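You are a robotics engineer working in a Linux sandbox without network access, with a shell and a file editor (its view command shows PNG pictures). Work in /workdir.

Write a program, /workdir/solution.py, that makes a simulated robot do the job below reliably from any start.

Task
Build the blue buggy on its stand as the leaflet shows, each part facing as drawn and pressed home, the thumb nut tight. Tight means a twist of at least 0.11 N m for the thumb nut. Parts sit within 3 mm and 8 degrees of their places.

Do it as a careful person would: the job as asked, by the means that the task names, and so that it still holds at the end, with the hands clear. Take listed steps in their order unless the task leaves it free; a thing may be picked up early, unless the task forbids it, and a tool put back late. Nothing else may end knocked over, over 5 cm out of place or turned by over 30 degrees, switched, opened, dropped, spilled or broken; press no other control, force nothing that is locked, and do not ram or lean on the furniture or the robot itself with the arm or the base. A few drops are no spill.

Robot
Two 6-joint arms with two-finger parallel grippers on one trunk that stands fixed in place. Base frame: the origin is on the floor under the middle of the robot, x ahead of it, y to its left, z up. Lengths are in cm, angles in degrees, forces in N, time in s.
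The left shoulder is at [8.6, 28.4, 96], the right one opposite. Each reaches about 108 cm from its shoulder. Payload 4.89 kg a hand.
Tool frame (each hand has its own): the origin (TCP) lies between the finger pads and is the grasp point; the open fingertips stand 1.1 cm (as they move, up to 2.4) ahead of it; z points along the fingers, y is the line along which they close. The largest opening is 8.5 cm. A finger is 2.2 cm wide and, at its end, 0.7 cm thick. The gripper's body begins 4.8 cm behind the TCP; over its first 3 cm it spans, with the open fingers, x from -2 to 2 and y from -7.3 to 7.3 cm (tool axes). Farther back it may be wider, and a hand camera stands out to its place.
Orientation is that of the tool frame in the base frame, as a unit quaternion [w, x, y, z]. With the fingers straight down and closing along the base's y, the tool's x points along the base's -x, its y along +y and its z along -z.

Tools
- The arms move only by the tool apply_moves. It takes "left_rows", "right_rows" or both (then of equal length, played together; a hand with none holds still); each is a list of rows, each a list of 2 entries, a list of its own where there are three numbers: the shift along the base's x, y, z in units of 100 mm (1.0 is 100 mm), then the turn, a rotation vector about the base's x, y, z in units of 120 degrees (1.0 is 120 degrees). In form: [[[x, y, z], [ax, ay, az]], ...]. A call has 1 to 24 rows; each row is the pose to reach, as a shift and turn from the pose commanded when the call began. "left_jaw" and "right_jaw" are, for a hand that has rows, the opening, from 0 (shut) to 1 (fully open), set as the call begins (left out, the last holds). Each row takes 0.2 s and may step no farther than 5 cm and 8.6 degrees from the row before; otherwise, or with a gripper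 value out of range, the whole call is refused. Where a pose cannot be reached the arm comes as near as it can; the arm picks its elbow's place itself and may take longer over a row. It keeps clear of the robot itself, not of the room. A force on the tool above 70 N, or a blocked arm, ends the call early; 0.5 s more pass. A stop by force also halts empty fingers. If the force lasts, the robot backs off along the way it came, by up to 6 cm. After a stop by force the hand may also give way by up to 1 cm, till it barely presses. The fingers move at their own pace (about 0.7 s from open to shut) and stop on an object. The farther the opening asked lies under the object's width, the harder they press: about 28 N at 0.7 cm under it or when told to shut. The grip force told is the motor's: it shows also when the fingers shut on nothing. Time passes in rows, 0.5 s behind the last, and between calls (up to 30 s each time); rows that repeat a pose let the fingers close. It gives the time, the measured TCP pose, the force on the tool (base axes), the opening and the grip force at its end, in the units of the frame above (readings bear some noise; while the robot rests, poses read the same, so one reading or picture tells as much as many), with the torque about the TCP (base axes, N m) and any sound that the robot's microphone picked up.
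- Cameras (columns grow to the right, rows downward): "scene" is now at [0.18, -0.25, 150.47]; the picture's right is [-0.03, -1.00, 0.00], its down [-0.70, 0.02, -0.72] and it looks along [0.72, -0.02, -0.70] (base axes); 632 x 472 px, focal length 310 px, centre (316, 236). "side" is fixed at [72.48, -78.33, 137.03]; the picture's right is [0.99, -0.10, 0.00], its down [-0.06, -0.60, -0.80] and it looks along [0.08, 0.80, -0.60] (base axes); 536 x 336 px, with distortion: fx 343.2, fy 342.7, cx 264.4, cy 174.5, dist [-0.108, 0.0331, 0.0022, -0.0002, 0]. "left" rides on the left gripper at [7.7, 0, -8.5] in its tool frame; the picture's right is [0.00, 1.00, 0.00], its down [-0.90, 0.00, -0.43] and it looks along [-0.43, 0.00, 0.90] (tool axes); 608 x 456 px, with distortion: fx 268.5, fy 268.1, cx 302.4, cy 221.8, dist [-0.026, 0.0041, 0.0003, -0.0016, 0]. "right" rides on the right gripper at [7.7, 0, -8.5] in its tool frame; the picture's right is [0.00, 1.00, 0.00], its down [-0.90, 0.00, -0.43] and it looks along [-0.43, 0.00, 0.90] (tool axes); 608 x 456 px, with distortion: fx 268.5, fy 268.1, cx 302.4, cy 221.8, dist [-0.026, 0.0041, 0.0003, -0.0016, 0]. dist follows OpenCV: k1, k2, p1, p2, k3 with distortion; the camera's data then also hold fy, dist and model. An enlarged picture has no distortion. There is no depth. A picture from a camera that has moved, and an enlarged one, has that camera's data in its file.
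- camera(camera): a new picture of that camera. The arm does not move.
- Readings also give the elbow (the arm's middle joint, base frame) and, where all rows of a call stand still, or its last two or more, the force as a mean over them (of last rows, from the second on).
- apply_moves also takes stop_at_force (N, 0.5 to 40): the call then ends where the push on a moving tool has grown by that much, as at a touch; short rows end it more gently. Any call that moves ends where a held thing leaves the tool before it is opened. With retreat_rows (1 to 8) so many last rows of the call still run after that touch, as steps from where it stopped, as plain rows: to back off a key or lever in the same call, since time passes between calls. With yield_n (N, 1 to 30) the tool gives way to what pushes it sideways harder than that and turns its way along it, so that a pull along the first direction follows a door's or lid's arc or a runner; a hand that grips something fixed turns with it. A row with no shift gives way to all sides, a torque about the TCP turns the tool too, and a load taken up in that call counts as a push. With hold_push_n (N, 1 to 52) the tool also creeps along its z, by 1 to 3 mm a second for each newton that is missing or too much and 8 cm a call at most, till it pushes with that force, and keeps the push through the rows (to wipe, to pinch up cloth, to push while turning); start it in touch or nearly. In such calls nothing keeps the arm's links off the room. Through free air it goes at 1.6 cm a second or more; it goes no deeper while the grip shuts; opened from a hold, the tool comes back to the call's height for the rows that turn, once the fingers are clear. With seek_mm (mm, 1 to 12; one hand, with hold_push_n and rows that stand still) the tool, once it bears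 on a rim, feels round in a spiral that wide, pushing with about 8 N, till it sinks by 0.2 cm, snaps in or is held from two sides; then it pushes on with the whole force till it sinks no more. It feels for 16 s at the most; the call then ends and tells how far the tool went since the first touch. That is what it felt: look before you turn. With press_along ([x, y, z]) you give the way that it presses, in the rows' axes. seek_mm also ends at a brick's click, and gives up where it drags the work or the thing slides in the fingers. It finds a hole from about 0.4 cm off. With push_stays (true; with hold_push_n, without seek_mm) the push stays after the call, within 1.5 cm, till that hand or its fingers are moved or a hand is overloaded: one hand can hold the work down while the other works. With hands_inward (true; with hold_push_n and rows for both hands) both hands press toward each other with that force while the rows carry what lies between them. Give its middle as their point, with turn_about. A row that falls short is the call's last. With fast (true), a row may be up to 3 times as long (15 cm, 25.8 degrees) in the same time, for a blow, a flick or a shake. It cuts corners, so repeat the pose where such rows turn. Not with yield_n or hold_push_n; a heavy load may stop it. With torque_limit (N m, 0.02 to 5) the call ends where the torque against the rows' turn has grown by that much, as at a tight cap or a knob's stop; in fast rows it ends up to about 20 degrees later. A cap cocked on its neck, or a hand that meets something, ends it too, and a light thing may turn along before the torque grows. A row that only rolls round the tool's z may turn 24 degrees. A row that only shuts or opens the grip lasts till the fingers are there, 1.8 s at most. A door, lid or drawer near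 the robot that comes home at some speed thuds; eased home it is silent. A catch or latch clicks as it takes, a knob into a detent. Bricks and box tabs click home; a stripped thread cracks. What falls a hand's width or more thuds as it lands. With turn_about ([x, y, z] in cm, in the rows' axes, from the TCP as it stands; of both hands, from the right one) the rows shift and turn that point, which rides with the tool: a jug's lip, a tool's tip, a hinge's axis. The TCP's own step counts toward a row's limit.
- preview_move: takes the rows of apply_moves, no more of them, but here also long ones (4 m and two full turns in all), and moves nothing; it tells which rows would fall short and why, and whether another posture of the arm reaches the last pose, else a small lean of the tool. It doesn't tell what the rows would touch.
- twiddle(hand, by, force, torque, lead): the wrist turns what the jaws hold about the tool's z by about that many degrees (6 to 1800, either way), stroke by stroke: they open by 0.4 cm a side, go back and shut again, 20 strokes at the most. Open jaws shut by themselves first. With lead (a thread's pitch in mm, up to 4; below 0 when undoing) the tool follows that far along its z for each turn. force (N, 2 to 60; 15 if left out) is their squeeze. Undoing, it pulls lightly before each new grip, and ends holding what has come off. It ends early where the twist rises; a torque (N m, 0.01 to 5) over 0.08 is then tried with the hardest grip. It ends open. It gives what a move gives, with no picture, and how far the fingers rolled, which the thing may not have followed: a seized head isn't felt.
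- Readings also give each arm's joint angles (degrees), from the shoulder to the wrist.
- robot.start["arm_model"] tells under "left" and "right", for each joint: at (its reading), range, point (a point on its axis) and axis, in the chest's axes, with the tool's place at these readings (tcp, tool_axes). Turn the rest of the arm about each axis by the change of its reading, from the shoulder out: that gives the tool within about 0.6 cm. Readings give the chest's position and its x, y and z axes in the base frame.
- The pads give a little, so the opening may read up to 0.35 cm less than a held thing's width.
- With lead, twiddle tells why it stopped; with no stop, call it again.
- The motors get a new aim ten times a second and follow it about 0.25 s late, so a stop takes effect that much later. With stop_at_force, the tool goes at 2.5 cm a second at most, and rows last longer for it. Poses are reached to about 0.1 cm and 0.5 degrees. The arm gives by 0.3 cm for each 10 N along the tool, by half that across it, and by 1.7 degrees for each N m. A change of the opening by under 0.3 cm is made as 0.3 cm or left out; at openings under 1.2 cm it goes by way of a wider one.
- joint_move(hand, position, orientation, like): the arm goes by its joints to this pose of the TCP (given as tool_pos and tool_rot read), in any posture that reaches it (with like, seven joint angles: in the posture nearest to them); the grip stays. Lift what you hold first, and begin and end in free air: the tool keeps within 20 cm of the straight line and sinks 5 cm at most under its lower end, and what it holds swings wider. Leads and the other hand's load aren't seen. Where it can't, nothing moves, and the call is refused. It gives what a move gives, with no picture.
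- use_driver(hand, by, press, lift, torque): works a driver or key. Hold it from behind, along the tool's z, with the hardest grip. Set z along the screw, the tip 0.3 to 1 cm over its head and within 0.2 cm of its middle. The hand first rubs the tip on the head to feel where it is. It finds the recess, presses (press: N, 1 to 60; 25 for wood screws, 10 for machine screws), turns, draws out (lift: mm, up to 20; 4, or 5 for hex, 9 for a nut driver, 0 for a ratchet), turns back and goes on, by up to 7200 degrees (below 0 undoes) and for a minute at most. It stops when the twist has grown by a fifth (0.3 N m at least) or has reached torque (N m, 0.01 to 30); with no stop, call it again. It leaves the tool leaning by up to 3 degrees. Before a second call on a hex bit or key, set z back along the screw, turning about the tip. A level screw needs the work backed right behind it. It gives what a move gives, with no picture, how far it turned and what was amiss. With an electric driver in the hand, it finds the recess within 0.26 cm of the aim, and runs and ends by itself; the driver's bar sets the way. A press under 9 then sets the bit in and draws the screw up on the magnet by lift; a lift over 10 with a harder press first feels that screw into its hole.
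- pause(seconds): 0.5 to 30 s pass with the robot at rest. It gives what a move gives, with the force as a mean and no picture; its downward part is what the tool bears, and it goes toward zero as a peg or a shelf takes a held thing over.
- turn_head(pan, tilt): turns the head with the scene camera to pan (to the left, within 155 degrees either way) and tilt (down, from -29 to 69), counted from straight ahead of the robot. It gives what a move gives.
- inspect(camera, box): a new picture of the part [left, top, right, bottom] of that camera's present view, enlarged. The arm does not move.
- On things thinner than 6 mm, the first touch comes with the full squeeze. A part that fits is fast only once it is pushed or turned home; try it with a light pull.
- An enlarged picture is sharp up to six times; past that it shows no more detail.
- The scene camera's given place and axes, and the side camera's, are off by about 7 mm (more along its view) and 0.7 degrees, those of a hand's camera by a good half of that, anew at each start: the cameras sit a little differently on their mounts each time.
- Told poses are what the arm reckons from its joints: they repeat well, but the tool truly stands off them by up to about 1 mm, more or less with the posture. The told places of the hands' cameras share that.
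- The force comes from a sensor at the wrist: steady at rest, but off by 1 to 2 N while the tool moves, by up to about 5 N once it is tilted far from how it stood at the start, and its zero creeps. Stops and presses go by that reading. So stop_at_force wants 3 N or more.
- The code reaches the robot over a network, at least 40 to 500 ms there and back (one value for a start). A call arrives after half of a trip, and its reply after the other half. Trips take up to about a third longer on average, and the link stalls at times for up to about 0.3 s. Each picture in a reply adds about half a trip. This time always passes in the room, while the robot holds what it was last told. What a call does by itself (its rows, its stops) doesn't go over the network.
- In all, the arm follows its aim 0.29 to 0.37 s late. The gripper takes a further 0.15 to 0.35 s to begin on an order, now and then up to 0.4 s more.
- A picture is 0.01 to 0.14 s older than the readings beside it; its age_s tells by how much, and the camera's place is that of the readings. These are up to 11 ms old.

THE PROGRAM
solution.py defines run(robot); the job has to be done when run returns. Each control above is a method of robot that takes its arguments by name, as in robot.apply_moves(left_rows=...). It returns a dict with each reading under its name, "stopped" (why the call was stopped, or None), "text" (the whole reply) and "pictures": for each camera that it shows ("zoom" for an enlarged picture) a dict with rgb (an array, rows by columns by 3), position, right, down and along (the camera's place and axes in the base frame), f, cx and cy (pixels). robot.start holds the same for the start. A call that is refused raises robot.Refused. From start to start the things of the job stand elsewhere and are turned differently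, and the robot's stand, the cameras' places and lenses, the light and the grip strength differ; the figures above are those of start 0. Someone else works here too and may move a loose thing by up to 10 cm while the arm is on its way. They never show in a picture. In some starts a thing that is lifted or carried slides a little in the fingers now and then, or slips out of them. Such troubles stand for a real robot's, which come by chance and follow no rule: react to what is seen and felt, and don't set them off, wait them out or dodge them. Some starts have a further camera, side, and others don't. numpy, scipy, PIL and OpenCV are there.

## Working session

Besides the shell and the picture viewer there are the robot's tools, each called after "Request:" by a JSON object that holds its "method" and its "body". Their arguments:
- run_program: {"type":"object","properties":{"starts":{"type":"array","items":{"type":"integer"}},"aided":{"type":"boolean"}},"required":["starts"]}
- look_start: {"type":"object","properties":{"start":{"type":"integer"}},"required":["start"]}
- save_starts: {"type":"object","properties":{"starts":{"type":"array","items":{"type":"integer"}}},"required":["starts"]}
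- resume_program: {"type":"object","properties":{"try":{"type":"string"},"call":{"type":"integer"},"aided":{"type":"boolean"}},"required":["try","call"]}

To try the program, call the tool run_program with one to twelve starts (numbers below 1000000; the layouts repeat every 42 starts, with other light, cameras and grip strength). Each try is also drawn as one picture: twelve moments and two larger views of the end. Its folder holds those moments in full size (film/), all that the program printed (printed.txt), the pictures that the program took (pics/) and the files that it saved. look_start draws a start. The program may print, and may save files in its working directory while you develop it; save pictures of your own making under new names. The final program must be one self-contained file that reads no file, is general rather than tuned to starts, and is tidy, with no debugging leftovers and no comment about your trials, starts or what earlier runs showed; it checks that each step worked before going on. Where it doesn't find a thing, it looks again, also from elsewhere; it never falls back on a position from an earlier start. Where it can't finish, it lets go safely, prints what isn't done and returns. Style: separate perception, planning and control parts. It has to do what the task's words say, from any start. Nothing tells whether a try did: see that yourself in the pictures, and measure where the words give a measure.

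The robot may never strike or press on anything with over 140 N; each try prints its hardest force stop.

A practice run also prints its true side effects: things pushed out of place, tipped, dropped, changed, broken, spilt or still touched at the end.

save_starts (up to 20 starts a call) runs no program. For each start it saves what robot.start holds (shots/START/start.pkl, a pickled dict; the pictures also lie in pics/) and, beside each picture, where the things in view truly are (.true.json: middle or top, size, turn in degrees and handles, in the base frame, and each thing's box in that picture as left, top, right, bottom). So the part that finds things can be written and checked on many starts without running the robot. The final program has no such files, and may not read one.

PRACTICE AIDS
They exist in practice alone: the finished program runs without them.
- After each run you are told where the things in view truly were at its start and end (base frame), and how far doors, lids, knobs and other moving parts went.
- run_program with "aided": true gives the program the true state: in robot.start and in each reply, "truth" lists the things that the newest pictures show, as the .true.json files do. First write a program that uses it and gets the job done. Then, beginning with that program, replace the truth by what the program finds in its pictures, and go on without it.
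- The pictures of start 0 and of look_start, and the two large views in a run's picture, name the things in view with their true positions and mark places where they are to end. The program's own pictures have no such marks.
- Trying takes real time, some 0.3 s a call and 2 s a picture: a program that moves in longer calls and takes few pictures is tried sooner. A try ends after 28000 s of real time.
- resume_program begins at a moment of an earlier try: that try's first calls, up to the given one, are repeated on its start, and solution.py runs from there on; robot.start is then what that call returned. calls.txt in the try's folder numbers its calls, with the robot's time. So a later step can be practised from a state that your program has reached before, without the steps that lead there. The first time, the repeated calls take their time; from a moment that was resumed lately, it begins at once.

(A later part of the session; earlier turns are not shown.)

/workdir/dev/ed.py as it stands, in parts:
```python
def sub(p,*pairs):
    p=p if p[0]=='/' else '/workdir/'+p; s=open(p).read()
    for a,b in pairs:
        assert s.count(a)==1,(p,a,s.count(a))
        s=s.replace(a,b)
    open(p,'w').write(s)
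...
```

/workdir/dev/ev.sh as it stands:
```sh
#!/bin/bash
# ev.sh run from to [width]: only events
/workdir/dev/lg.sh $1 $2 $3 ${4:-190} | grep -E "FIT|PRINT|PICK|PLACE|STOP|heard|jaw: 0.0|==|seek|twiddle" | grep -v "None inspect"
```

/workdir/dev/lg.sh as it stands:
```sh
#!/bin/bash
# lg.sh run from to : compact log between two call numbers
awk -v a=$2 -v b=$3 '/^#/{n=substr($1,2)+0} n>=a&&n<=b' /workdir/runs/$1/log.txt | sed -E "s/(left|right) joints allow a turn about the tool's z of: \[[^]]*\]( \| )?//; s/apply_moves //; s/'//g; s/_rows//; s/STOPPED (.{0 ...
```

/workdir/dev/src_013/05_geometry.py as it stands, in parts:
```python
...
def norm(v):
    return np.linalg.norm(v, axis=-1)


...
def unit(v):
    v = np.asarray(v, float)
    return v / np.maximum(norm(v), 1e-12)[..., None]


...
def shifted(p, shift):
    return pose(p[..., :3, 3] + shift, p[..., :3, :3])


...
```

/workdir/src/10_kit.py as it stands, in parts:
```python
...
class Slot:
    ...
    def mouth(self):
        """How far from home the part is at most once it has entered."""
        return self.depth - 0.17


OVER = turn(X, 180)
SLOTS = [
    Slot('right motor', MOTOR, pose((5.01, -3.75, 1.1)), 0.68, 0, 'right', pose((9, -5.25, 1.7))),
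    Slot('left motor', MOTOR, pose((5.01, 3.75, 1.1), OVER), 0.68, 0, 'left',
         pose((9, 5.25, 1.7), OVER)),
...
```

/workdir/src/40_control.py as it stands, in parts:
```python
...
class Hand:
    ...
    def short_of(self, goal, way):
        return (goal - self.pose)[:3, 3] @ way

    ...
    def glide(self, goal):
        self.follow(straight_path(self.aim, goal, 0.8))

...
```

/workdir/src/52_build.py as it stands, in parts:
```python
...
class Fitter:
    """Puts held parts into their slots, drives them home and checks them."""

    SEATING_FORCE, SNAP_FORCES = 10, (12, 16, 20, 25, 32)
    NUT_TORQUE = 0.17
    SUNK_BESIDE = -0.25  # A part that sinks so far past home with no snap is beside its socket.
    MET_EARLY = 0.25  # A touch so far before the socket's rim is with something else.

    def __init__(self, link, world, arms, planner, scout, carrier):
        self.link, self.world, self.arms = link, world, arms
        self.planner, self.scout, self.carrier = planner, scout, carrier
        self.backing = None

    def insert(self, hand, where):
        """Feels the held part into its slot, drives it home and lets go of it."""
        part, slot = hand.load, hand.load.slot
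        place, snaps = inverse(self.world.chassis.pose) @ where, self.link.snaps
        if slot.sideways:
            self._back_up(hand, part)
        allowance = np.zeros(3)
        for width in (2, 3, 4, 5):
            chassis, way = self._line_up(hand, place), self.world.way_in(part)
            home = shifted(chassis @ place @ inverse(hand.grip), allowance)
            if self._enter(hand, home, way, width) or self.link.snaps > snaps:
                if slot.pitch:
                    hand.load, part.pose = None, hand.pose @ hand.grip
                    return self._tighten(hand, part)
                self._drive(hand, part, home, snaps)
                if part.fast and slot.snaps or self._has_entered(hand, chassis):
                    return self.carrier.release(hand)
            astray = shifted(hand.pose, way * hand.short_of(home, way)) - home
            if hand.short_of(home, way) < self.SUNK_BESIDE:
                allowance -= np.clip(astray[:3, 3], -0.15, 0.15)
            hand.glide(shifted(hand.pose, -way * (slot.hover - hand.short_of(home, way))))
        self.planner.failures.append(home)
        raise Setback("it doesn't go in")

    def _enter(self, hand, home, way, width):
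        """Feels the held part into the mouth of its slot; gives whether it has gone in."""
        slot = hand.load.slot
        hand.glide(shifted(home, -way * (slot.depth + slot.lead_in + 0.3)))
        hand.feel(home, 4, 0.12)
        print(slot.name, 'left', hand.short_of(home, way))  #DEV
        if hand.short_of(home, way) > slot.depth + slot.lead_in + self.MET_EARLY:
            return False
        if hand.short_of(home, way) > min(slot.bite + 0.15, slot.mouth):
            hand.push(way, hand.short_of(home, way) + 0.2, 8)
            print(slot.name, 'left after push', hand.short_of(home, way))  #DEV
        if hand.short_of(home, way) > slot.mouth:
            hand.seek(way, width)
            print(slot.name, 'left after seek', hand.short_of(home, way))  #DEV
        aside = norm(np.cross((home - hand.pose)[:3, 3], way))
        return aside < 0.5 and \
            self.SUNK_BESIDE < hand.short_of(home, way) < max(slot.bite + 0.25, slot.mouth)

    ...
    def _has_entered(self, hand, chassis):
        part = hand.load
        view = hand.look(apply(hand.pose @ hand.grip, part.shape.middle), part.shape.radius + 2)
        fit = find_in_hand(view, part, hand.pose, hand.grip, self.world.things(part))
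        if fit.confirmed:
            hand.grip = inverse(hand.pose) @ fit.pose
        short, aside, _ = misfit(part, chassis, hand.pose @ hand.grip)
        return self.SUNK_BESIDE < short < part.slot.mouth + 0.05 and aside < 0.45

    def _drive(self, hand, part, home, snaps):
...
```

```bash
cd /workdir; cat dev/ed.py | head -30; cat dev/trailer.py | head -120; ls dev/x_*; ls runs/023_start57/*.pkl | tr '\n' ' '
```

```text
def sub(p,*pairs):
    p=p if p[0]=='/' else '/workdir/'+p; s=open(p).read()
    for a,b in pairs:
        assert s.count(a)==1,(p,a,s.count(a))
        s=s.replace(a,b)
    open(p,'w').write(s)
def between(p,a,b,new):
    p=p if p[0]=='/' else '/workdir/'+p; s=open(p).read(); i=s.index(a); j=s.index(b,i) if b else len(s)
    open(p,'w').write(s[:i]+new+s[j:])
K,V,F,W,N,G,R,C,S,B=(f'src/{n}.py' for n in '10_kit 20_views 22_search 24_world 30_kinematics 32_grasps 34_routes 40_control 50_scout 52_build'.split()); GEO='src/05_geometry.py'


# ---------------- development trailer ----------------
import pickle, time, traceback, base64, zlib, sys
np.set_printoptions(precision=2, suppress=True, linewidth=200)
DEV = dict(n=FIRST_CALL, looks=[], builder=None, log=open('log.txt', 'w'), t0=time.time(), truth=None)
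def log(*a):
    DEV['log'].write(' '.join(f'{x:.2f}' if isinstance(x, float) else str(x) for x in a) + '\n'); DEV['log'].flush()
_print = print
def print(*a):
    log('PRINT', *a)
    if len(a) == 1 or a[0] == 'GAVE UP': _print(f"[{DEV['n']}]", *[f'{x:.2f}' if isinstance(x, float) else x for x in a])
_call = Link.call
def call(self, control, **k):
    DEV['n'] += 1
    r = _call(self, control, **k)
    if r.get('truth'): DEV['truth'] = r['truth']
    sides = [k['hand']] if 'hand' in k else [x for x in SIDES if x + '_rows' in k]
    opts = {a: (len(b) if a.endswith('rows') else np.round(b, 2).tolist() if not isinstance(b, str) else b) for a, b in k.items()}
    s = f"#{DEV['n']} {r.get('clock')} {control} {opts}"
    for side in sides: s += f" -> {r[side + '_tool_pos']} F{r[side + '_ft_force']} gap {r[side + '_finger_gap']}"
    known = ('clock', 'left_', 'right_', 'chest', 'head pan', 'truth', 'stopped', 'right joints', 'left joints')
    extra = [l for l in r['text'].split('\n') if l.strip() and not l.startswith(known)]
    log(s, 'STOPPED ' + str(r['stopped']) if r['stopped'] else '', ' | '.join(extra)[:600] if control not in ('inspect', 'camera') else '')
    return r
Link.call = call
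def snapshot():
    b = DEV['builder']; w = b.world
    return dict(chassis=w.chassis.pose, stand=w.stand.pose, cards={s: c.pose for s, c in w.cards.items()}, level=w.level, edge=w.edge, bare=w.bare_places,
                parts=[(p.pose, p.fitted, p.doubtful) for p in w.parts], head=(b.scout.head.told, b.scout.head.camera.error, b.scout.head.camera.white),
                hands={s: (h.camera.error, h.camera.white, h.mount) for s, h in b.arms.hands.items()}, start=DEV['start'])
def wrap_look(cls):
    f = cls.look
    def look(self, point, half):
        v = f(self, point, half); v.n = DEV['n']
        DEV['looks'].append(dict(n=v.n, side=getattr(self, 'side', 'scene'), told=v.told, focal=v.focal, centre=v.centre, gap=getattr(self, 'gap', None), tool=getattr(self, 'pose', None),
                                 grip=getattr(self, 'grip', None), load=self.load.slot.name if getattr(self, 'load', None) else None, state=snapshot(), truth=DEV['truth']))
        return v
    cls.look = look
wrap_look(Hand); wrap_look(Head)
FITS = []
_judge = judge
def shape_name(shape):
    return next((s.name.split()[-1] for s in SLOTS if s.kind.shape is shape), 'chassis' if shape is CHASSIS else 'card')
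def note(label, views, shape, fit, before=None):
    FITS.append(([v.n for v in views if hasattr(v, 'n')], shape_name(shape), label, fit.pose))
    d = '' if before is None else twist_between(before, fit.pose) * [1, 1, 1, 57.3, 57.3, 57.3]
    log('   FIT', label, shape_name(shape), FITS[-1][0], f'e{fit.edges:.2f} p{fit.paint:.2f} n{fit.seen}', apply(fit.pose, shape.middle), 'up', fit.pose[2, :3], d)
def judge(views, shape, where, *a, **k):
    fit = _judge(views, shape, where, *a, **k)
    caller = sys._getframe(1)
    if caller.f_code.co_name == '<genexpr>' and 'part' in caller.f_locals: note('_check', views, shape, fit, where)
    if 'self' in caller.f_locals and isinstance(caller.f_locals['self'], (Carrier, Fitter, Scout)): note(caller.f_code.co_name, views, shape, fit, where)
    return fit
def wrap_fit(name, get):
    f = globals()[name]
    def g(*a):
        views, shape, before = get(*a); fit = f(*a); note(name, views, shape, fit, before); return fit
    globals()[name] = g
wrap_fit('find_near', lambda v, p, w: (v, p.shape, p.pose))
wrap_fit('track_chassis', lambda v, w, r: (v, CHASSIS, w.chassis.pose))
wrap_fit('fit_card', lambda v, p, w: (v, p.shape, p.pose))
wrap_fit('find_chassis', lambda v, *a: ([v], CHASSIS, None))
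wrap_fit('find_in_hand', lambda v, p, t, g, o: ([v], p.shape, t @ g))
_misfit = misfit
def misfit(part, chassis, where):
    r = _misfit(part, chassis, where); local = part.kind.nearest_twin(inverse(chassis) @ where, part.slot.place)
    if r[1] < 3: log('   MISFIT', part.slot.name, np.array(r), twist_between(part.slot.place, local) * [1, 1, 1, 57.3, 57.3, 57.3])
    return r
_pick = GraspPlanner.pick
def pick(self, part):
    k = _pick(self, part)
    log('   PICK', part.slot.name, k and f'{k.side} cost {k.cost:.1f} hold {k.hold.costs:.1f} w {k.hold.widths:.2f} open {k.opening:.1f} tilt {tilt(k.twin @ k.hold.poses):.0f} at {k.hold.poses[:3, 3]}'); return k
GraspPlanner.pick = pick
_place = GraspPlanner.place
def place(self, side, part, grip, gap, due):
    r = _place(self, side, part, grip, gap, due)
    log('   PLACE', r and f'slot={r[1]} {r[0][:3, 3]} up {r[0][2, :3]} tilt {tilt(r[0] @ inverse(grip)):.0f}'); return r
GraspPlanner.place = place
_locate = Scout.locate
def locate(self, part, *a):
    log('== locate', part.slot.name); return _locate(self, part, *a)
Scout.locate = locate
_install = Builder.install
def install(self, part):
    if part.fitted: return
    pickle.dump(snapshot(), open(f"state_{DEV['n']}.pkl", 'wb'))
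    if STOP_AT and part.slot.name == STOP_AT: raise Setback('dev stop')
    log('===== install', part.slot.name, 'from call', DEV['n'], 'real', int(time.time() - DEV['t0']))
    try: _install(self, part)
    except Setback as e:
        print('GAVE UP', e)
        if self.world.chassis.doubtful: raise
Builder.install = install
_review = Builder.review
Builder.review = lambda self, part: part.fitted and _review(self, part)
_init = Builder.__init__
def init(self, robot):
    state = STATE and pickle.loads(zlib.decompress(base64.b64decode(STATE)))
    if state:
        class Resumed:
            start = {**state['start'], **{k: v for k, v in robot.start.items() if k != 'pictures'}}
            def __getattr__(s, n): return getattr(robot, n)
        for p in Resumed.start['pictures'].values(): p['rgb'] = np.zeros(p['shape'])
        _init(self, Resumed()); w = self.world
        w.chassis.pose, w.stand.pose, w.level, w.edge, w.bare_places = (state[k] for k in ('chassis', 'stand', 'level', 'edge', 'bare'))
        for s, c in w.cards.items(): c.pose = state['cards'][s]
        for p, v in zip(w.parts, state['parts']): p.pose, p.fitted, p.doubtful = v
        h = self.scout.head; h.told, h.camera.error, h.camera.white = state['head']
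        for s, h in self.arms.hands.items(): h.camera.error, h.camera.white, h.mount = state['hands'][s]
        self.scout.survey = lambda: None
    else: _init(self, robot)
    st = state['start'] if state else robot.start
    DEV['start'] = {**{k: st[k] for k in ('arm_model', 'chest position', 'chest axes')},
                    'pictures': {n: {**{k: v for k, v in p.items() if k != 'rgb'}, 'shape': p['rgb'].shape} for n, p in st['pictures'].items()}}
    DEV['builder'] = self
Builder.__init__ = init
_run = run
def run(robot):
    try: (EXPERIMENT or _run)(robot)
dev/x_nut.py
dev/x_pos.py
dev/x_tip.py
runs/023_start57/looks.pkl runs/023_start57/state_109.pkl runs/023_start57/state_134.pkl runs/023_start57/state_159.pkl runs/023_start57/state_186.pkl runs/023_start57/state_210.pkl runs/023_start57/state_242.pkl runs/023_start57/state_276.pkl runs/023_start57/state_301.pkl runs/023_start57/state_328.pkl runs/023_start57/state_375.pkl runs/023_start57/state_628.pkl runs/023_start57/state_653.pkl runs/023_start57/state_690.pkl 
```

```bash
cd /workdir; cat > /tmp/e1.py <<'EOF'
import sys; sys.path.insert(0,'/workdir/dev')
from ed import *
sub(B,
("""    MET_EARLY = 0.25  # A touch so far before the socket's rim is with something else.
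""","""    MET_EARLY = 0.25  # A touch so far before the socket's rim is with something else.
    PROBES = (0.2, -0.2, 0.35, 0)
"""),
("""        allowance = np.zeros(3)
        for width in (2, 3, 4, 5):
""","""        allowance, probes = np.zeros(3), iter(self.PROBES)
        for width in (2, 3, 4, 5):
"""),
("""            astray = shifted(hand.pose, way * hand.short_of(home, way)) - home
            if hand.short_of(home, way) < self.SUNK_BESIDE:
                allowance -= np.clip(astray[:3, 3], -0.15, 0.15)
            hand.glide(shifted(hand.pose, -way * (slot.hover - hand.short_of(home, way))))
""","""            short = hand.short_of(home, way)
            astray = (hand.pose - home)[:3, 3] + short * way
            if short < slot.past_bite and norm(astray) > 0.15:
                allowance -= np.clip(astray, -0.15, 0.15)
            elif short < slot.past_bite:
                # One picture tells least along its line of sight, so the socket is sought there.
                sight = (hand.pose @ hand.mount)[:3, 3] - part.middle
                allowance = next(probes) * unit(sight - (sight @ way) * way)
            hand.glide(shifted(hand.pose, -way * (slot.hover - short)))
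"""),
("""        if hand.short_of(home, way) > slot.depth + slot.lead_in + self.MET_EARLY:
            return False
""","""        if not slot.past_bite < hand.short_of(home, way) < slot.depth + slot.lead_in + self.MET_EARLY:
            return False
"""),
("""        return self.SUNK_BESIDE < short < part.slot.mouth + 0.05 and aside < 0.45
""","""        least = part.slot.bite / 2 if part.slot.snaps else self.SUNK_BESIDE
        return least < short < part.slot.mouth + 0.05 and aside < 0.45
"""),
)
sub(K,
("""        return self.depth - 0.17
""","""        return self.depth - 0.17

    @property
    def past_bite(self):
        \"\"\"A part that gets nearer to home than this, and isn't fast, is beside its socket.\"\"\"
        return self.bite - 0.1 if self.bite > 0.2 else -0.2
"""))
EOF
python3 /tmp/e1.py; dev/ev.sh 023_start137 520 580 200
```

```text
   FIT find_in_hand sensor [522] e0.77 p0.67 n379 [ 80.03 -11.91  77.22] up [ 1. -0.  0.] [-0.   -0.    0.   -0.39  0.17 -0.05]
== locate distance sensor
   FIT find_near sensor [528, 531] e0.79 p0.77 n745 [ 80.02 -11.89  75.21] up [ 1. -0.  0.] [ 0.03  0.09 -0.04 -0.24 -0.1  -0.44]
   PICK distance sensor left cost 16.3 hold 1.0 w 4.50 open 6.0 tilt 67 at [0.88 0.   2.12]
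PRINT distance sensor: the left arm fell short (None)
== locate distance sensor
   FIT find_near sensor [536, 539] e0.73 p0.69 n794 [ 79.93 -11.88  75.26] up [ 1.    0.01 -0.  ] [-0.1   0.    0.05  0.39  0.15  0.04]
   PICK distance sensor left cost 20.1 hold 0.8 w 4.50 open 6.0 tilt 68 at [0.8  0.   1.93]
PRINT distance sensor: the left arm fell short (None)
== locate distance sensor
   FIT find_near sensor [543, 546] e0.73 p0.69 n737 [ 79.93 -11.91  75.22] up [1. 0. 0.] [ 0.   -0.02 -0.04 -0.15 -0.08  0.03]
   PICK distance sensor left cost 24.4 hold 1.0 w 4.50 open 6.0 tilt 67 at [0.88 0.   2.12]
PRINT distance sensor: the left arm fell short (None)
== locate distance sensor
   FIT find_near sensor [550, 553] e0.73 p0.70 n769 [ 79.93 -11.88  75.24] up [1.   0.01 0.  ] [-0.    0.02  0.02  0.08  0.09 -0.  ]
   PICK distance sensor left cost 28.1 hold 0.8 w 4.50 open 6.0 tilt 67 at [0.8  0.   1.93]
PRINT distance sensor: the left arm fell short (None)
== locate distance sensor
   FIT find_near sensor [557, 560] e0.77 p0.71 n759 [ 79.92 -11.89  75.24] up [ 1.    0.01 -0.  ] [-0.   -0.01 -0.    0.04 -0.07 -0.11]
   PICK distance sensor left cost 32.1 hold 0.8 w 4.50 open 6.0 tilt 68 at [0.8  0.   1.93]
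PRINT distance sensor: the left arm fell short (None)
== locate distance sensor
   FIT find_near sensor [564, 567] e0.76 p0.70 n756 [ 79.92 -11.88  75.23] up [1. 0. 0.] [-0.01  0.01 -0.   -0.11  0.05  0.06]
   PICK distance sensor right cost 33.2 hold 1.0 w 4.50 open 6.0 tilt 0 at [1.69 0.   0.  ]
   FIT pick sensor [570] e0.84 p0.88 n370 [ 79.96 -11.89  75.24] up [1. 0. 0.] [ 0.05 -0.01  0.01 -0.17 -0.04  0.09]
#573 1349.6 {right: 1, right_jaw: 0.0} -> [79.64, -12.2, 77.36] F[0.7, 0.6, 0.7] gap 4.48  
   FIT find_in_hand sensor [575] e0.76 p0.87 n377 [ 79.99 -11.85  78.76] up [1.   0.   0.01] [-0.01  0.07  0.01  0.05  0.12  0.06]
   PLACE slot=False [ 75.59 -15.07  75.7 ] up [1. 0. 0.] tilt 0
   FIT find_in_hand sensor [577] e0.73 p0.81 n377 [ 75.98 -14.9   77.24] up [1. 0. 0.] [ 0.01  0.01 -0.01  0.03  0.02 -0.05]
```

```bash
cd /workdir; dev/lg.sh 023_start137 531 535 420; echo; dev/lg.sh 023_start134 437 442 420; cat src/30_kinematics.py src/34_routes.py
```

```text
#531 None inspect {camera: right, box: [246, 181, 358, 265]}  
   FIT find_near sensor [528, 531] e0.79 p0.77 n745 [ 80.02 -11.89  75.21] up [ 1. -0.  0.] [ 0.03  0.09 -0.04 -0.24 -0.1  -0.44]
   PICK distance sensor left cost 16.3 hold 1.0 w 4.50 open 6.0 tilt 67 at [0.88 0.   2.12]
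#532 1252.0 {right: 12, right_jaw: 1.0} -> [51.98, -47.01, 105.99] F[0.7, 1.2, -0.4] gap 8.5  
#533 1255.3 {left: 12, left_jaw: 0.71} -> [67.41, 11.32, 90.78] F[2.0, -0.1, 1.0] gap 5.98  
#534 1257.7 {left: 9} -> [77.15, -11.26, 81.03] F[2.0, 0.8, 1.0] gap 5.98  left hand out of reach, approached as far as the arm can: row 8 (row 8: the arm would meet the robots body; short by 2.2 cm and 4.0 degrees)
PRINT distance sensor: the left arm fell short (None)
== locate distance sensor
#535 1261.1 {left: 12, left_jaw: 1.0} -> [79.82, -7.17, 87.16] F[0.4, -0.7, 0.1] gap 8.5  

#437 None inspect {camera: right, box: [229, 165, 368, 269]}  
#438 1098.9 {right: 12, right_jaw: 1.0} -> [78.8, -3.41, 92.18] F[-0.8, -0.5, -0.5] gap 8.53  
#439 1100.4 {right: 3} -> [79.79, -4.2, 92.13] F[-0.2, -0.8, 0.7] gap 8.53  
#440 None inspect {camera: right, box: [229, 164, 368, 269]}  
   FIT track_chassis chassis [437, 440] e0.74 p0.57 n406 [78.26 -0.04 80.53] up [ 0.01 -0.    1.  ] [-0.05 -0.01 -0.01 -0.22 -0.32  0.37]
   FIT _check receiver [437, 440] e0.79 p0.51 n519 [78.76 -0.02 80.4 ] up [0.   0.01 1.  ] [ 0.04 -0.02 -0.02  0.48  0.16 -0.63]
   FIT _check receiver [437, 440] e0.79 p0.51 n519 [78.76 -0.02 80.4 ] up [0.   0.01 1.  ] [ 0.    0.01  0.01  0.68  0.21 -0.98]
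   MISFIT receiver [0.01 0.01 1.21] [ 0.    0.01  0.01  0.68  0.21 -0.98]
===== install distance sensor from call 440 real 1853
   PICK distance sensor right cost 17.3 hold 2.6 w 4.50 open 6.0 tilt 60 at [1.47 0.   1.34]
#441 1105.5 {right: 11, right_jaw: 0.71} -> [78.82, 14.0, 81.07] F[-0.7, 0.3, -1.3] gap 6.05  right hand out of reach, approached as far as the arm can: row 11 (row 11: the arm would meet the robots body; short by 0.9 cm and 3.0 degrees)
PRINT distance sensor: the right arm fell short (None)
== locate distance sensor
#442 1106.9 {right: 1} -> [78.82, 14.02, 82.06] F[-0.9, -0.1, -0.8] gap 6.05  


# ======================================================================================
# Planning
# ======================================================================================

def cone(axis, a, b, value, sign):
    """The angle about the axis that brings the dot product of a and b to the value."""
    fixed = (a @ axis) * (b @ axis)
    along, across = dot(a, b) - fixed, dot(np.cross(axis, a), b)
    ratio = (value - fixed) / np.hypot(along, across)
    opening = np.arccos(np.where(abs(ratio) <= 1, ratio, np.nan))
    return np.degrees(np.arctan2(across, along) + sign * opening)


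class Kinematics:
    """One six-joint arm with three parallel axes, kept in the posture that it starts in."""

    def __init__(self, model, chest):
        joints = np.flatnonzero(norm(np.array(model['axis'])) > 0.5)
        self.start, self.limits = (np.array(model[k])[joints] for k in ('at', 'range'))
        self.points = apply(chest, np.array(model['point'])[joints])
        self.axes = unit(np.array(model['axis'])[joints]) @ chest[:3, :3].T
        self.tool = chest @ pose(model['tcp'], squared(model['tool_axes']))
        self.wrist = self.points[5] + self.axes[5] * ((self.points[4] - self.points[5]) @ self.axes[5])
        self.posture = min(itertools.product(BOTH, repeat=3), key=lambda signs: np.nan_to_num(
            norm(self.solve(self.tool[None], signs)[0] - self.start), nan=np.inf))

    def forward(self, joints):
        """The tool's poses, and a point on each joint, for rows of joint angles."""
        chain, points = np.eye(4)[None].repeat(len(joints), 0), []
        for point, axis, change in zip(self.points, self.axes, (joints - self.start).T):
            points.append(apply(chain, point[None])[:, 0])
            rot = turn(axis, change)
            chain = chain @ pose(point - rot @ point, rot)
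        return chain @ self.tool, np.stack(points, 1)

    def solve(self, tools, posture=None):
        """Joint angles for a stack of tool poses; NaN where a pose is out of reach."""
        shoulder, flip, elbow = posture or self.posture
        points, axes, hinge = self.points, self.axes, self.axes[1]
        change = tools @ inverse(self.tool)
        wrist = apply(change, self.wrist[None])[:, 0] - points[0]
        pan = cone(axes[0], hinge, wrist, hinge @ (self.wrist - points[0]), shoulder)
        back = turn(axes[0], -pan)
        rest = back @ change[:, :3, :3]
        bend = cone(axes[4], axes[5], hinge, rest @ axes[5] @ hinge, flip)
        roll = swing(axes[5], hinge @ rest, hinge @ turn(axes[4], bend))
        pitch = rest @ turn(axes[5], -roll) @ turn(axes[4], -bend)
        flat = np.eye(3) - np.outer(hinge, hinge)
        span = (rotate(back, wrist) + points[0] - pitch @ (self.wrist - points[3]) - points[1]) @ flat
        upper, fore = (points[2] - points[1]) @ flat, (points[3] - points[2]) @ flat
        fold = cone(axes[2], fore, upper, (dot(span, span) - upper @ upper - fore @ fore) / 2, elbow)
        lift = swing(hinge, upper + turn(axes[2], fold) @ fore, span)
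        nod = (swing(hinge, axes[4], pitch @ axes[4]) - lift - fold * (axes[2] @ hinge)) \
            * (axes[3] @ hinge)
        middle = self.limits.mean(1)
        joints = (self.start + np.c_[pan, lift, fold, nod, bend, roll] - middle + 180) % 360
        joints += middle - 180
        joints[~np.all((joints >= self.limits[:, 0]) & (joints <= self.limits[:, 1]), 1)] = np.nan
        return joints

    def strain(self, joints):
        """A cost that grows toward the arm's limits and its singular postures."""
        spare = np.minimum(joints - self.limits[:, 0], self.limits[:, 1] - joints).min(1)
        spare = np.minimum.reduce([spare - 4, joints[:, 2] - 12, 72 - abs(abs(joints[:, 4]) - 90)])
        ease = np.exp(-np.fmax(spare, 0) / 8)
        return np.where(spare > 0, 2 * ease + 8 * ease ** 4, np.inf)


class Relief:
    """The height of everything on the table, grown by several margins."""

    CELL, MARGINS = 0.1, (0.08, 0.2, 0.35, 0.6, 1.2)

    def __init__(self, world, *but):
        self.corner = np.array([world.edge - 12, world.chassis.pose[1, 3] - 64])
        self.wall = world.stand.pose[1, 3] + ROOM_TO_WALL
        heights = np.full((680, 1280), world.level, np.float32)
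        heights[:int(11 / self.CELL)] = 0
        for shape, where in world.things(*but):
            for solid, planes in zip(shape.solids, shape.solid_planes):
                self._raise(heights, apply(where, solid.corners), planes @ inverse(where), solid)
        self.grown = [self._grow(heights, margin / self.CELL) + margin for margin in self.MARGINS]
        self.roof = self._grow(self.grown[-1][::10, ::10].copy(), 5)

    @staticmethod
    def _grow(heights, cells):
        size = 2 * round(cells) + 1
        return cv2.dilate(heights, cv2.getStructuringElement(cv2.MORPH_ELLIPSE, (size, size)))

    def _raise(self, heights, corners, planes, solid):
        """Draws one convex solid."""
        low, high = (np.clip((end[:2] - self.corner) / self.CELL, 0, heights.shape).astype(int)
                     for end in (corners.min(0) - solid.rounding, corners.max(0) + solid.rounding + 0.1))
        window = heights[low[0]:high[0], low[1]:high[1]]
        centres = self.corner + (grid(*map(np.arange, low, high)) + 0.5) * self.CELL
        slopes = np.where(abs(planes[:, 2]) < 1e-4, 1e-4, planes[:, 2])
        levels = -(centres @ planes[:, :2].T + planes[:, 3] - 0.02) / slopes
        top, bottom = levels[:, slopes > 0].min(1), levels[:, slopes < 0].max(1)
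        np.maximum(window, np.where(top >= bottom, top, 0).reshape(window.shape), out=window)

    def _above(self, heights, points, cell):
        cells = ((points[..., :2] - self.corner) / cell).astype(np.int32)
        cells = np.clip(cells, 0, np.array(heights.shape, np.int32) - 1)
        return points[..., 2] > heights[cells[..., 0], cells[..., 1]]

    def sunk(self, points, level=0):
        """For each set of points, the share of them that lies within a margin of things."""
        return 1 - self._above(self.grown[level], points, self.CELL).mean(-1)

    def room(self, poses, points, least=0):
        """For each pose, how many of the margins the points that it carries keep."""
        kept = np.zeros(len(poses), int)
        for start in range(0, len(poses), 300):
            clear = np.arange(start, min(start + 300, len(poses)))
            placed = apply(poses[clear].astype(np.float32), points.astype(np.float32))
            for level in range(least, len(self.grown)):
                above = self._above(self.grown[level], placed, self.CELL).all(1)
                clear, placed = clear[above], placed[above]
                kept[clear] = level + 1
        return kept

    def admits(self, arm, joints):
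        """For rows of joint angles, whether the arm stays off the wall and above everything."""
        points = arm.forward(np.nan_to_num(joints))[1]
        return np.all(points[..., 1] < self.wall - ARM_RADIUS, axis=1) & \
            self._above(self.roof, points[:, 3:] - WRIST_RADIUS * Z, 10 * self.CELL).all(1)


def hull_points(solids, spacing):
    """Points along the solids' edges and over their faces."""
    points = []
    for solid in solids:
        for triangle in solid.corners[ConvexHull(solid.corners).simplices]:
            count = int(norm(triangle - np.roll(triangle, 1, 0)).max() / spacing * 2) + 1
            shares = grid(*[np.arange(count + 1) / count] * 2)
            shares = shares[shares.sum(1) < 1.001]
            points.append(np.c_[shares, 1 - shares.sum(1)] @ triangle)
    points = np.concatenate([solid.corners for solid in solids] + points)
    first = np.unique(np.rint(points / spacing), axis=0, return_index=True)[1]
    return np.concatenate([solid.corners for solid in solids] + [points[first]])


@lru_cache(256)
def gripper_points(gap, sweep):
    """Points on the fingers, and on the rest of the hand, as it opens from a gap by a sweep."""
    return hull_points(finger_solids(gap, sweep), 0.4), hull_points(hand_solids(gap + sweep), 1.3)


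def all_gripper_points(gap):
    return np.concatenate(gripper_points(round(float(gap), 1), 0))


ROW_STEP, ROW_TURN = 4.0, 7.5


def straight_path(start, goal, step=ROW_STEP):
    """Poses from start (left out) to goal, no more than a step and a row's turn apart."""
    distance, degrees = apart(start, goal)
    count = int(np.ceil(max(distance / step, degrees / ROW_TURN) - 0.002))
    return [twisted(start, twist_between(start, goal) * (k + 1) / count) for k in range(count)]


def crossings(arm, start, goal):
    """Paths that turn the tool as the joints like to: along a straight line, and along an arc."""
    ends = arm.solve(np.array([start, goal]))
    if not np.isnan(ends).any():
        count = int(max(abs(ends[1] - ends[0]).sum(), apart(start, goal)[0])) + 2
        arc = arm.forward(np.linspace(*ends, count))[0]
        yield pose(np.linspace(start[:3, 3], goal[:3, 3], count), arc[:, :3, :3])
        yield arc


def thinned(arm, path):
    """As few of a fine path's poses as keep the steps within a row's limits."""
    joints, kept = arm.solve(path), [0]
    for k in range(2, len(path)):
        distance, degrees = apart(path[kept[-1]], path[k])
        if distance > ROW_STEP or degrees > ROW_TURN or abs(joints[k] - joints[kept[-1]]).max() > 10:
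            kept.append(k - 1)
    return [*path[kept[1:]], path[-1]]


def lifts(arm, relief, tool, points, heights, drift):
    """The tool's pose lifted to each height, or as near to it as the arm goes.

    On its way up it drifts toward the shoulder by some share.
    """
    inward = unit((arm.points[0] - tool[:3, 3]) * (1, 1, 0))
    poses = shifted(tool, np.fmax(heights - tool[2, 3], 0)[:, None] * (Z + drift * inward))
    joints, room = arm.solve(poses), relief.room(poses, points)
    free = np.logical_and.accumulate(room >= min(room[0], 3))
    able = free & (joints[:, 2] > 10) & relief.admits(arm, joints)
    return poses[np.maximum.accumulate(able * np.arange(len(poses)))]


def plan_route(arm, relief, start, goal, points):
    """A lift, a crossing and a descent that carry the points over everything; or None."""
    heights = min(start[2, 3], goal[2, 3]) + np.arange(0, 32, 1.0)
    for drifts in itertools.product((0, 0.5), repeat=2):
        for up, over in zip(*(lifts(arm, relief, end, points, heights, drift)
                              for end, drift in zip((start, goal), drifts))):
            for path in crossings(arm, up, over):
                joints = arm.solve(path)
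                if not np.isnan(joints).any() and abs(np.diff(joints, axis=0)).max() < 8 and \
                        relief.admits(arm, joints).all() and relief.room(path, points, 4).all():
                    return straight_path(start, up), thinned(arm, path), straight_path(over, goal, 1)
    return None


def sighting_poses(mount, target, distance, rots):
    """The tool's poses, at these rotations, with the camera aimed at the target from a distance."""
    return pose(target - rots @ (mount[:3, 2] * distance + mount[:3, 3]), rots)


def outlook(headings, tilts):
    """The tool's rotation when tilted forward from upright and then turned to a heading."""
    return turn(Z, headings) @ turn(Y, -np.asarray(tilts)) @ DOWN


class Lookouts:
    """The poses from which one hand's camera can see a thing, and how good they are."""

    def __init__(self, arm, mount, relief, thing, others, distance):
        rots = outlook(*grid(np.arange(-180, 180, 15), (-4, 10, 24)).T)
        tools = np.concatenate([sighting_poses(mount, thing.middle, distance + more, rots)
                                for more in (0, 5)])
        joints = arm.solve(tools)
        costs = arm.strain(joints) + np.repeat([0, 0.7], len(rots)) + abs(tilt(tools) - 10) / 40
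        clear = relief.room(shifted(tools, -2 * Z), all_gripper_points(FULL_OPENING), 4) == 5
        able = np.isfinite(costs) & clear & relief.admits(arm, joints)
        self.arm, self.tools, self.joints, self.costs = arm, tools[able], joints[able], costs[able]
        self.target, self.eyes = thing.middle, (self.tools @ mount)[:, :3, 3]
        if thing.unread:
            mark = thing.kind.mark
            self.costs += np.min([self._hiding(apply(where, mark.spots), others) + 20 * np.fmax(
                0.5 - unit(self.eyes - self.target) @ where[:3, :3] @ mark.facing, 0)
                for where in thing.half_turns], axis=0)
        else:
            body = 0.9 * thing.shape.skin_points[:24] + 0.1 * thing.shape.middle
            self.costs += self._hiding(apply(thing.pose, body), others)

    def _hiding(self, points, others):
        return np.array([8 * (1 - in_sight(points, eye, others).mean()) for eye in self.eyes])

    def best(self, here, earlier_eyes):
        """A pose near the present one, with a line of sight unlike the earlier ones."""
        sights = unit(self.eyes - self.target)
        costs = self.costs + np.nan_to_num(abs(self.joints - self.arm.solve(here[None])).sum(1)) / 200
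        for eye in earlier_eyes:
            costs += 8 * np.fmax(1 - angle(sights, eye - self.target) / 50, 0)
        return self.tools[costs.argmin()]
```

```bash
cd /workdir; cat src/32_grasps.py
```

```text
SWEEP = 0.3
CLEARANCE = 3.5
MOST_TILT = 68
REGRASP_COST = 10
NUDGE = 2.5
ROOM_COSTS = np.array([np.inf, 6, 2.5, 0.7, 0, 0])


@dataclass
class Holds:
    """Ways to hold a part: the tool's poses in the part's frame, their widths and their costs."""
    poses: np.ndarray
    widths: np.ndarray
    costs: np.ndarray

    def __getitem__(self, index):
        return Holds(self.poses[index], self.widths[index], self.costs[index])


def under_pad(points, offsets):
    """How far each (x, z) point lies within the pad, for each (x, z) place of the pad's tip."""
    across, along = np.moveaxis(points[None] - offsets[:, None], -1, 0)
    return np.minimum(PAD_HALF_WIDTH - abs(across), -along)


def pinch_holds(shape, pinch):
    """The holds by one pair of faces, from all round, that bite well and touch nothing else."""
    spans, normal = np.array(pinch.spans, float), np.eye(3)[pinch.axis]
    centre, width = spans.mean(1), np.ptp(spans[pinch.axis])
    face = np.unique(grid(*[np.linspace(*span, 9) for span in spans]) * (1 - normal), axis=0)
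    face -= centre * (1 - normal)
    body = np.r_[shape.skin_points[:600], shape.outline] @ pinch.block - centre
    proud = body[abs(body @ normal) > width / 2 + 0.04]
    offsets = grid(np.arange(-3, 4) * 0.3, np.arange(-0.5, 1.3, 0.2))
    for heading in np.arange(0, 360, pinch.step):
        along = turn(normal, heading) @ np.roll(normal, 1)
        plane = np.array([np.cross(normal, along), along])
        cover = under_pad(face @ plane.T, offsets)
        touch = np.clip(cover, 0, 0.2) + 1e-9
        bite, off_centre = cover.max(1), norm(touch @ face / touch.sum(1)[:, None])
        costs = pinch.cost + 6 * np.fmax(0.75 - bite, 0) + 1.5 * off_centre + 0.5 * abs(offsets[:, 0])
        tools = offsets - [0, fingertip(width)]
        fine = (bite > 0.25) & (tools[:, 1] - (body @ along).min() < 4.4) & \
            ~np.any(under_pad(proud @ plane.T, offsets) > -0.12, axis=1)
        for s in BOTH:
            poses = pose(centre + tools[fine] @ plane, np.c_[s * plane[0], s * normal, along])
            yield pose(rot=pinch.block) @ poses, np.full(fine.sum(), width), costs[fine]


@lru_cache(None)
def holds_of(kind):
    found = [holds for pinch in kind.pinches for holds in pinch_holds(kind.shape, pinch)]
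    return Holds(*map(np.concatenate, zip(*found)))


def tilt(tools):
    return angle(tools[..., :3, 2], -Z)


def way_out(tools):
    """The most upright direction in which the pads slide off what they hold."""
    closing = tools[..., :3, 1]
    return unit(Z - closing * closing[..., 2:])


def leaning(tools):
    """The cost of a tool's tilt, and of closing the fingers along a slope."""
    tilts, slopes = tilt(tools), abs(90 - angle(tools[..., :3, 1], Z))
    return np.where(tilts < MOST_TILT, (tilts / 45) ** 4 + (slopes / 30) ** 2, np.inf)


def crowding(room, tools, widths):
    """The cost of too little room round the open fingers and the hand."""
    costs = np.zeros(len(tools))
    for width in np.unique(widths):
        these = np.flatnonzero(widths == width)
        fingers, hand = gripper_points(width, SWEEP)
        kept = room(tools[these], fingers)
        free = these[kept > 0]
        kept[kept > 0] = np.minimum(kept[kept > 0], np.fmax(room(tools[free], hand) - 1, 0))
        costs[these] = ROOM_COSTS[kept]
    return costs


def rest_pose(shape, up):
    """The shape's pose on the floor z = 0, with its middle over the origin."""
    rot = shortest_turn(up, Z)
    return pose(np.r_[-(rot @ shape.middle)[:2], -(shape.outline @ rot[2]).min()], rot)


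def yard(shape):
    """Points just over the floor on which a shape and the fingers round it stand."""
    reach = np.array([0, 0.3, 0.6, 1]) * (shape.radius + 1.5)
    return (reach[:, None, None] * (turn(Z, np.arange(0, 360, 20)) @ X)).reshape(-1, 3) + 0.4 * Z


def least_over_twins(kind, where, holds, cost_of):
    """For each hold, its least cost over the twins of a part's pose, and that twin."""
    twins = kind.twins(where)
    costs = np.array([cost_of(twin @ holds.poses, holds.widths) for twin in twins])
    return costs.min(0), twins[costs.argmin(0)]


def on_bare_table(tools, widths):
    """The cost of tool poses over a floor z = 0 with nothing else about."""
    def room(poses, points):
        lowest = (poses[:, 2, :3].astype('f') @ points.T.astype('f')).min(1, initial=np.inf)
        return np.searchsorted(Relief.MARGINS, lowest + poses[:, 2, 3])

    costs = leaning(tools)
    able = np.isfinite(costs)
    costs[able] += crowding(room, tools[able], widths[able])
    return costs


def rest_costs(kind, holds):
    """For each of a part's rests and each hold, the cost of standing the hand there."""
    return np.array([least_over_twins(kind, rest_pose(kind.shape, up), holds, on_bare_table)[0]
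                     for up in kind.rests])


@lru_cache(None)
def usual_rest_costs(kind):
    return rest_costs(kind, holds_of(kind))


@dataclass
class Pick:
    """How to take a part: with which hand, by which hold, and from which twin of its pose."""
    cost: float
    side: str
    hold: Holds
    twin: np.ndarray
    opening: float = 0.0


@dataclass
class Push:
    """A stroke of the shut fingers, and the poses that a part may get from one or more such."""
    cost: float
    side: str
    tool: np.ndarray
    stroke: np.ndarray
    outcomes: list


class GraspPlanner:
    """Chooses holds that bring a part to its slot, by way of rests on the table if need be."""

    def __init__(self, world, arms):
        self.world, self.arms = world, arms
        self.failures = []

    def stance(self, side, relief, tools, widths):
        """The cost of standing an arm with its fingers round a part at each tool pose."""
        arm, costs = self.arms[side], leaning(tools)
        able = np.flatnonzero(np.isfinite(costs))
        joints = arm.solve(tools[able])
        lifted = arm.solve(shifted(tools[able], CLEARANCE * Z))
        costs[able] += (arm.strain(joints) + arm.strain(lifted)) * 0.7
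        able, joints = able[np.isfinite(costs[able])], joints[np.isfinite(costs[able])]
        costs[able[~relief.admits(arm, joints)]] = np.inf
        costs[able] += crowding(relief.room, tools[able], widths[able])
        for share in (0.33, 0.67, 1):
            sloping = np.flatnonzero(np.isfinite(costs) & (abs(tools[:, 2, 1]) > 0.08))
            above = shifted(tools[sloping], share * CLEARANCE * way_out(tools[sloping]))
            costs[sloping] += crowding(relief.room, above, widths[sloping]) / 2
        for failed in self.failures:
            alike = (tools[:, :3, :3] * failed[:3, :3]).sum((1, 2)) > 2.93
            costs += 4 * (alike & (norm(tools[:, :3, 3] - failed[:3, 3]) < 2))
        return costs

    def fitting(self, side, relief, part, holds):
        """For each hold, the cost of putting the part in with it, and the twin of the goal.

        Beyond the stance, it counts that the tool pushes upright and the camera looks down aslant.
        """
        def cost_of(tools, widths):
            bad_sight = np.fmax(abs(angle(tools[:, :3, :3] @ TOWARD_CAMERA, Z) - 40) - 15, 0)
            return self.stance(side, relief, tools, widths) + 1.5 * (tilt(tools) / 30) ** 2 + \
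                2 * (bad_sight / 20) ** 2

        costs, goals = least_over_twins(part.kind, self.world.goal(part), holds, cost_of)
        if part.slot.sideways and side != part.slot.side:
            costs[:] = np.inf
        if part.slot.pitch:
            aside = norm(np.cross(holds.poses[:, :3, 3], holds.poses[:, :3, 2]))
            costs += np.where((tilt(holds.poses) < 5) & (aside < 0.25), tilt(holds.poses), np.inf)
        return costs + holds.costs, goals

    def onward(self, relief, part):
        """The cost still to come after either hand takes a part by each hold, and from each rest."""
        holds, resting = holds_of(part.kind), usual_rest_costs(part.kind)
        held = fitting = np.array([self.fitting(side, relief, part, holds)[0] for side in self.arms])
        for _ in range(3):
            lying = (resting + holds.costs + held.min(0)).min(1) + \
                REGRASP_COST * (1 + part.regrasps / 2)
            held = np.minimum(fitting, (resting + lying[:, None]).min(0))
        return dict(zip(self.arms, held + holds.costs)), lying

    def _cheapest_pick(self, relief, part, where, ahead):
        """The best way to take a part at this pose, given the costs that lie ahead; or None."""
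        holds, picks = holds_of(part.kind), []
        for side, rest_of_way in ahead.items():
            useful = np.flatnonzero(np.isfinite(rest_of_way))
            if len(useful):
                costs, twins = least_over_twins(part.kind, where, holds[useful],
                                                partial(self.stance, side, relief))
                costs += rest_of_way[useful] + 0.1 * max(-SIDES[side] * where[1, 3], 0)
                best = costs.argmin()
                picks.append(Pick(costs[best], side, holds[useful[best]], twins[best]))
        return min((p for p in picks if np.isfinite(p.cost)), key=lambda p: p.cost, default=None)

    def pick(self, part):
        """The best way to take a part from where it lies, or None."""
        relief = Relief(self.world, part)
        pick = self._cheapest_pick(relief, part, part.pose, self.onward(relief, part)[0])
        if pick is None:
            return None
        tool, width = pick.twin @ pick.hold.poses, pick.hold.widths
        way_down = shifted(tool, np.linspace(0, CLEARANCE, 4)[:, None] * way_out(tool))
        sweeps = [sweep for sweep in (0.5, 0.75) if width + 2 * sweep <= FULL_OPENING and
                  relief.room(way_down, np.concatenate(gripper_points(width, sweep))).min() >= 2]
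        pick.opening = width + 2 * max(sweeps, default=SWEEP)
        return pick

    def hemmed_in(self, part, by):
        """Whether a loose part would be much harder to take once another one is in its slot."""
        goal, lying = self.world.goal(by), by.pose
        if part.pose is None or norm((part.middle - goal[:3, 3])[:2]) > by.shape.radius + 6:
            return False
        open_relief, by.pose = Relief(self.world, part), goal
        shut_relief, by.pose = Relief(self.world, part), lying
        ahead = self.onward(shut_relief, part)[0]
        now, later = (self._cheapest_pick(relief, part, part.pose, ahead)
                      for relief in (open_relief, shut_relief))
        return later is None or now is not None and later.cost > now.cost + 4

    def way_clear(self, part, tool, width):
        """The least level shift after which a gripped part rises clear of all that is near."""
        if part.middle[2] > self.world.chassis.pose[2, 3]:
            return np.zeros(3)
        relief, body = Relief(self.world, part), apply(part.pose, part.shape.skin_points[:300])
        ways = turn(Z, np.arange(0, 360, 20)) @ X
        for distance in np.arange(0, 3.1, 0.5):
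            free = relief.room(pose(distance * ways + 1.8 * Z), body) >= 2
            for share in (0.5, 1):
                low = shifted(tool, share * distance * ways + 0.3 * Z)
                free &= relief.room(low, all_gripper_points(width)) >= 1
            if free.any():
                return distance * ways[free][np.argmax(ways[free] @ ways[free].sum(0))]
        return np.zeros(3)

    def regrip(self, part):
        """A hand, a tool pose and an opening that stand the fingers round a part in its slot."""
        relief, holds = Relief(self.world, part), holds_of(part.kind)
        side, costs, goals = min(((side, *self.fitting(side, relief, part, holds))
                                  for side in self.arms), key=lambda plan: plan[1].min())
        best = costs.argmin()
        tool = part.kind.nearest_twin(part.pose, goals[best]) @ holds.poses[best]
        return side, tool, holds.widths[best] + 1.2

    def place(self, side, part, grip, gap, due):
        """Where a held part should go: its pose there, and whether that's its slot; or None."""
        relief = Relief(self.world, part)
        hold = Holds(inverse(grip)[None], np.array([round(gap, 1)]), np.zeros(1))
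        (cost,), (goal,) = self.fitting(side, relief, part, hold)
        cost = cost if due and not part.unread else np.inf
        ahead, lying = self.onward(relief, part)
        by_rest = rest_costs(part.kind, hold)[:, 0] + lying
        for rest in np.argsort(by_rest):
            if by_rest[rest] < cost - 3:
                where = self._resting_place(side, relief, part, hold, rest, ahead)
                if where is not None:
                    return where, False
        return (goal, True) if np.isfinite(cost) else None

    def _resting_place(self, side, relief, part, hold, rest, ahead):
        """A free place and a heading at which the part can be laid down and taken up anew."""
        kind, holds, spots = part.kind, holds_of(part.kind), self.world.resting_places()
        flat, brink = rest_pose(kind.shape, kind.rests[rest]), self.world.edge + kind.shape.radius
        spots = spots[(relief.room(pose(spots), yard(kind.shape)) >= 3) & (spots[:, 0] > brink + 1.5)]
        if not len(spots):
            return None
        spots = np.random.default_rng(len(self.failures)).permutation(spots)[:150]
        stands = pose(spots[:, None], turn(Z, np.arange(0, 360, 15))).reshape(-1, 4, 4)

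        def cost_at(places, hand, by):
            twin = least_over_twins(kind, flat, by, on_bare_table)[1][0]
            return twin, self.stance(hand, relief, places @ twin @ by.poses[0],
                                     by.widths.repeat(len(places)))

        laid, costs = cost_at(stands, side, hold)
        costs += 4 * np.exp((brink - stands[:, 0, 3]) / 3) + \
            0.03 * abs(stands[:, 1, 3] - self.world.chassis.pose[1, 3])
        short, retakes = np.argsort(costs)[:900], []
        for taker, rest_of_way in ahead.items():
            ranked = np.argsort(usual_rest_costs(kind)[rest] + rest_of_way)[:100]
            unlike = np.unique(holds.poses[ranked, :3, :3].round(2), True, axis=0)[1]
            retakes += [cost_at(stands[short], taker, holds[[k]])[1] + rest_of_way[k]
                        for k in ranked[np.sort(unlike)[:6]]]
        costs = costs[short] + np.min(retakes, axis=0)
        return stands[short[costs.argmin()]] @ laid if np.isfinite(costs.min()) else None

    def nudge(self, part):
        """The best push that gets a part into a place or posture where it can be taken; or None."""
        relief, with_part = Relief(self.world, part), Relief(self.world)
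        ahead, best = self.onward(relief, part)[0], None
        pushes = [self._push(side, relief, with_part, part, turn(Z, heading), end)
                  for heading in range(0, 360, 20) for end in (-1, 0, 1) for side in self.arms]
        for push in sorted((p for p in pushes if np.isfinite(p.cost)), key=lambda p: p.cost)[:40]:
            if best and push.cost >= best.cost:
                break
            for where in push.outcomes:
                if self._cheapest_pick(relief, part, where, ahead):
                    break
                push.cost += 15 / len(push.outcomes)
            best = push if not best or push.cost < best.cost else best
        return best

    def _push(self, side, relief, with_part, part, frame, end):
        """The best push along a frame's x, at a part's middle, or at an end so as to turn it."""
        body, way = apply(part.pose, part.shape.skin_points[:300]), frame @ X
        foot = np.r_[body[:, :2].mean(0), body[:, 2].min()]
        body[:, 2] = np.fmax(body[:, 2], foot[2] + 0.5)
        local = (body - foot) @ frame
        lever = end * (end * local[:, 1]).max()
        rots = frame @ outlook(*grid(np.arange(0, 360, 90), (-35, -20, 0, 20, 35)).T)
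        offsets = grid([-2.1], np.arange(-3, 4) * (0.1 if end else 0.4), (0.3, 0.6, 0.9))
        tips = foot + (offsets + (local[:, 0].min(), lever, 0)) @ frame.T
        tools = pose(tips[:, None], rots).reshape(-1, 4, 4) @ pose(-fingertip(0) * Z)
        shut, stroke = np.zeros(len(tools)), way * (NUDGE + 1)
        costs = self.stance(side, with_part, tools, shut) + \
            (abs(offsets) @ (0, 3, 10)).repeat(len(rots))
        for share in (0.33, 0.67, 1):
            costs += self.stance(side, relief, shifted(tools, share * stroke), shut) / 3
        leverage, shares = lever / norm(local[:, :2]).max(), np.linspace(0, 1, 7)
        shift = NUDGE * way * (1 - 0.7 * abs(leverage))
        moves = pose(foot + shares[:, None] * shift, turn(Z, -50 * leverage * shares)) @ pose(-foot)
        sunk = relief.sunk(apply(moves, body), 2)
        drop = foot[2] - self.world.floor_under(foot + shift + way)
        before, after = np.fmax(self.world.edge + part.shape.radius + 4 - foot[0] - [0, stroke[0]], 0)
        costs += np.inf if after > before + 0.01 else 2 * (after - before)
        costs += 300 * (sunk.max() - sunk[0]) + 12 * np.clip(drop, 0, 1) + \
            20 * relief.sunk(foot + shift + yard(part.shape)) + \
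            10 * sum(way @ blocked > 0.8 for blocked in part.blocked_ways) + \
            abs(end) * (15 - 12 * abs(leverage))
        outcomes = [shifted(moves[-1] @ part.pose, more * shift) for more in range(1 if end else 3)]
        return Push(costs.min(), side, tools[costs.argmin()], stroke, outcomes)

    def touch(self, part, point, way, sides):
        """A hand and a tool pose that set the shut fingertips on a part, or None.

        They meet it on the line that runs along the way through one of its points.
        """
        skin = apply(part.pose, part.shape.skin_points - point) - part.pose[:3, 3]
        reach = 0.9 if way[2] < -0.5 else 0.4
        target = apply(part.pose, point) + way * (skin[norm(np.cross(skin, way)) < reach] @ way).min()
        if way[2] < -0.5:
            rots = np.concatenate([turn(Y, -lean) @ outlook(np.arange(0, 360, 15), 0) for lean in (0, 8)])
            tips = np.array([0, 0, fingertip(0)])
        else:
            rots = np.concatenate([turn(Y, -lean) @ outlook(swing(Z, X, way), np.arange(20, 41, 5))
                                   for lean in (0, 10, 20)])
            tips = np.array([0.08 - PAD_HALF_WIDTH, 0, fingertip(0) - 0.1])
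        tools, relief = pose(target - rots @ tips, rots), Relief(self.world, part)
        costs = np.array([self.stance(side, relief, tools, np.zeros(len(tools))) for side in sides])
        side, best = np.unravel_index(np.argmin(costs + tilt(tools) / 10), costs.shape)
        return (sides[side], tools[best]) if np.isfinite(costs[side, best]) else None
```

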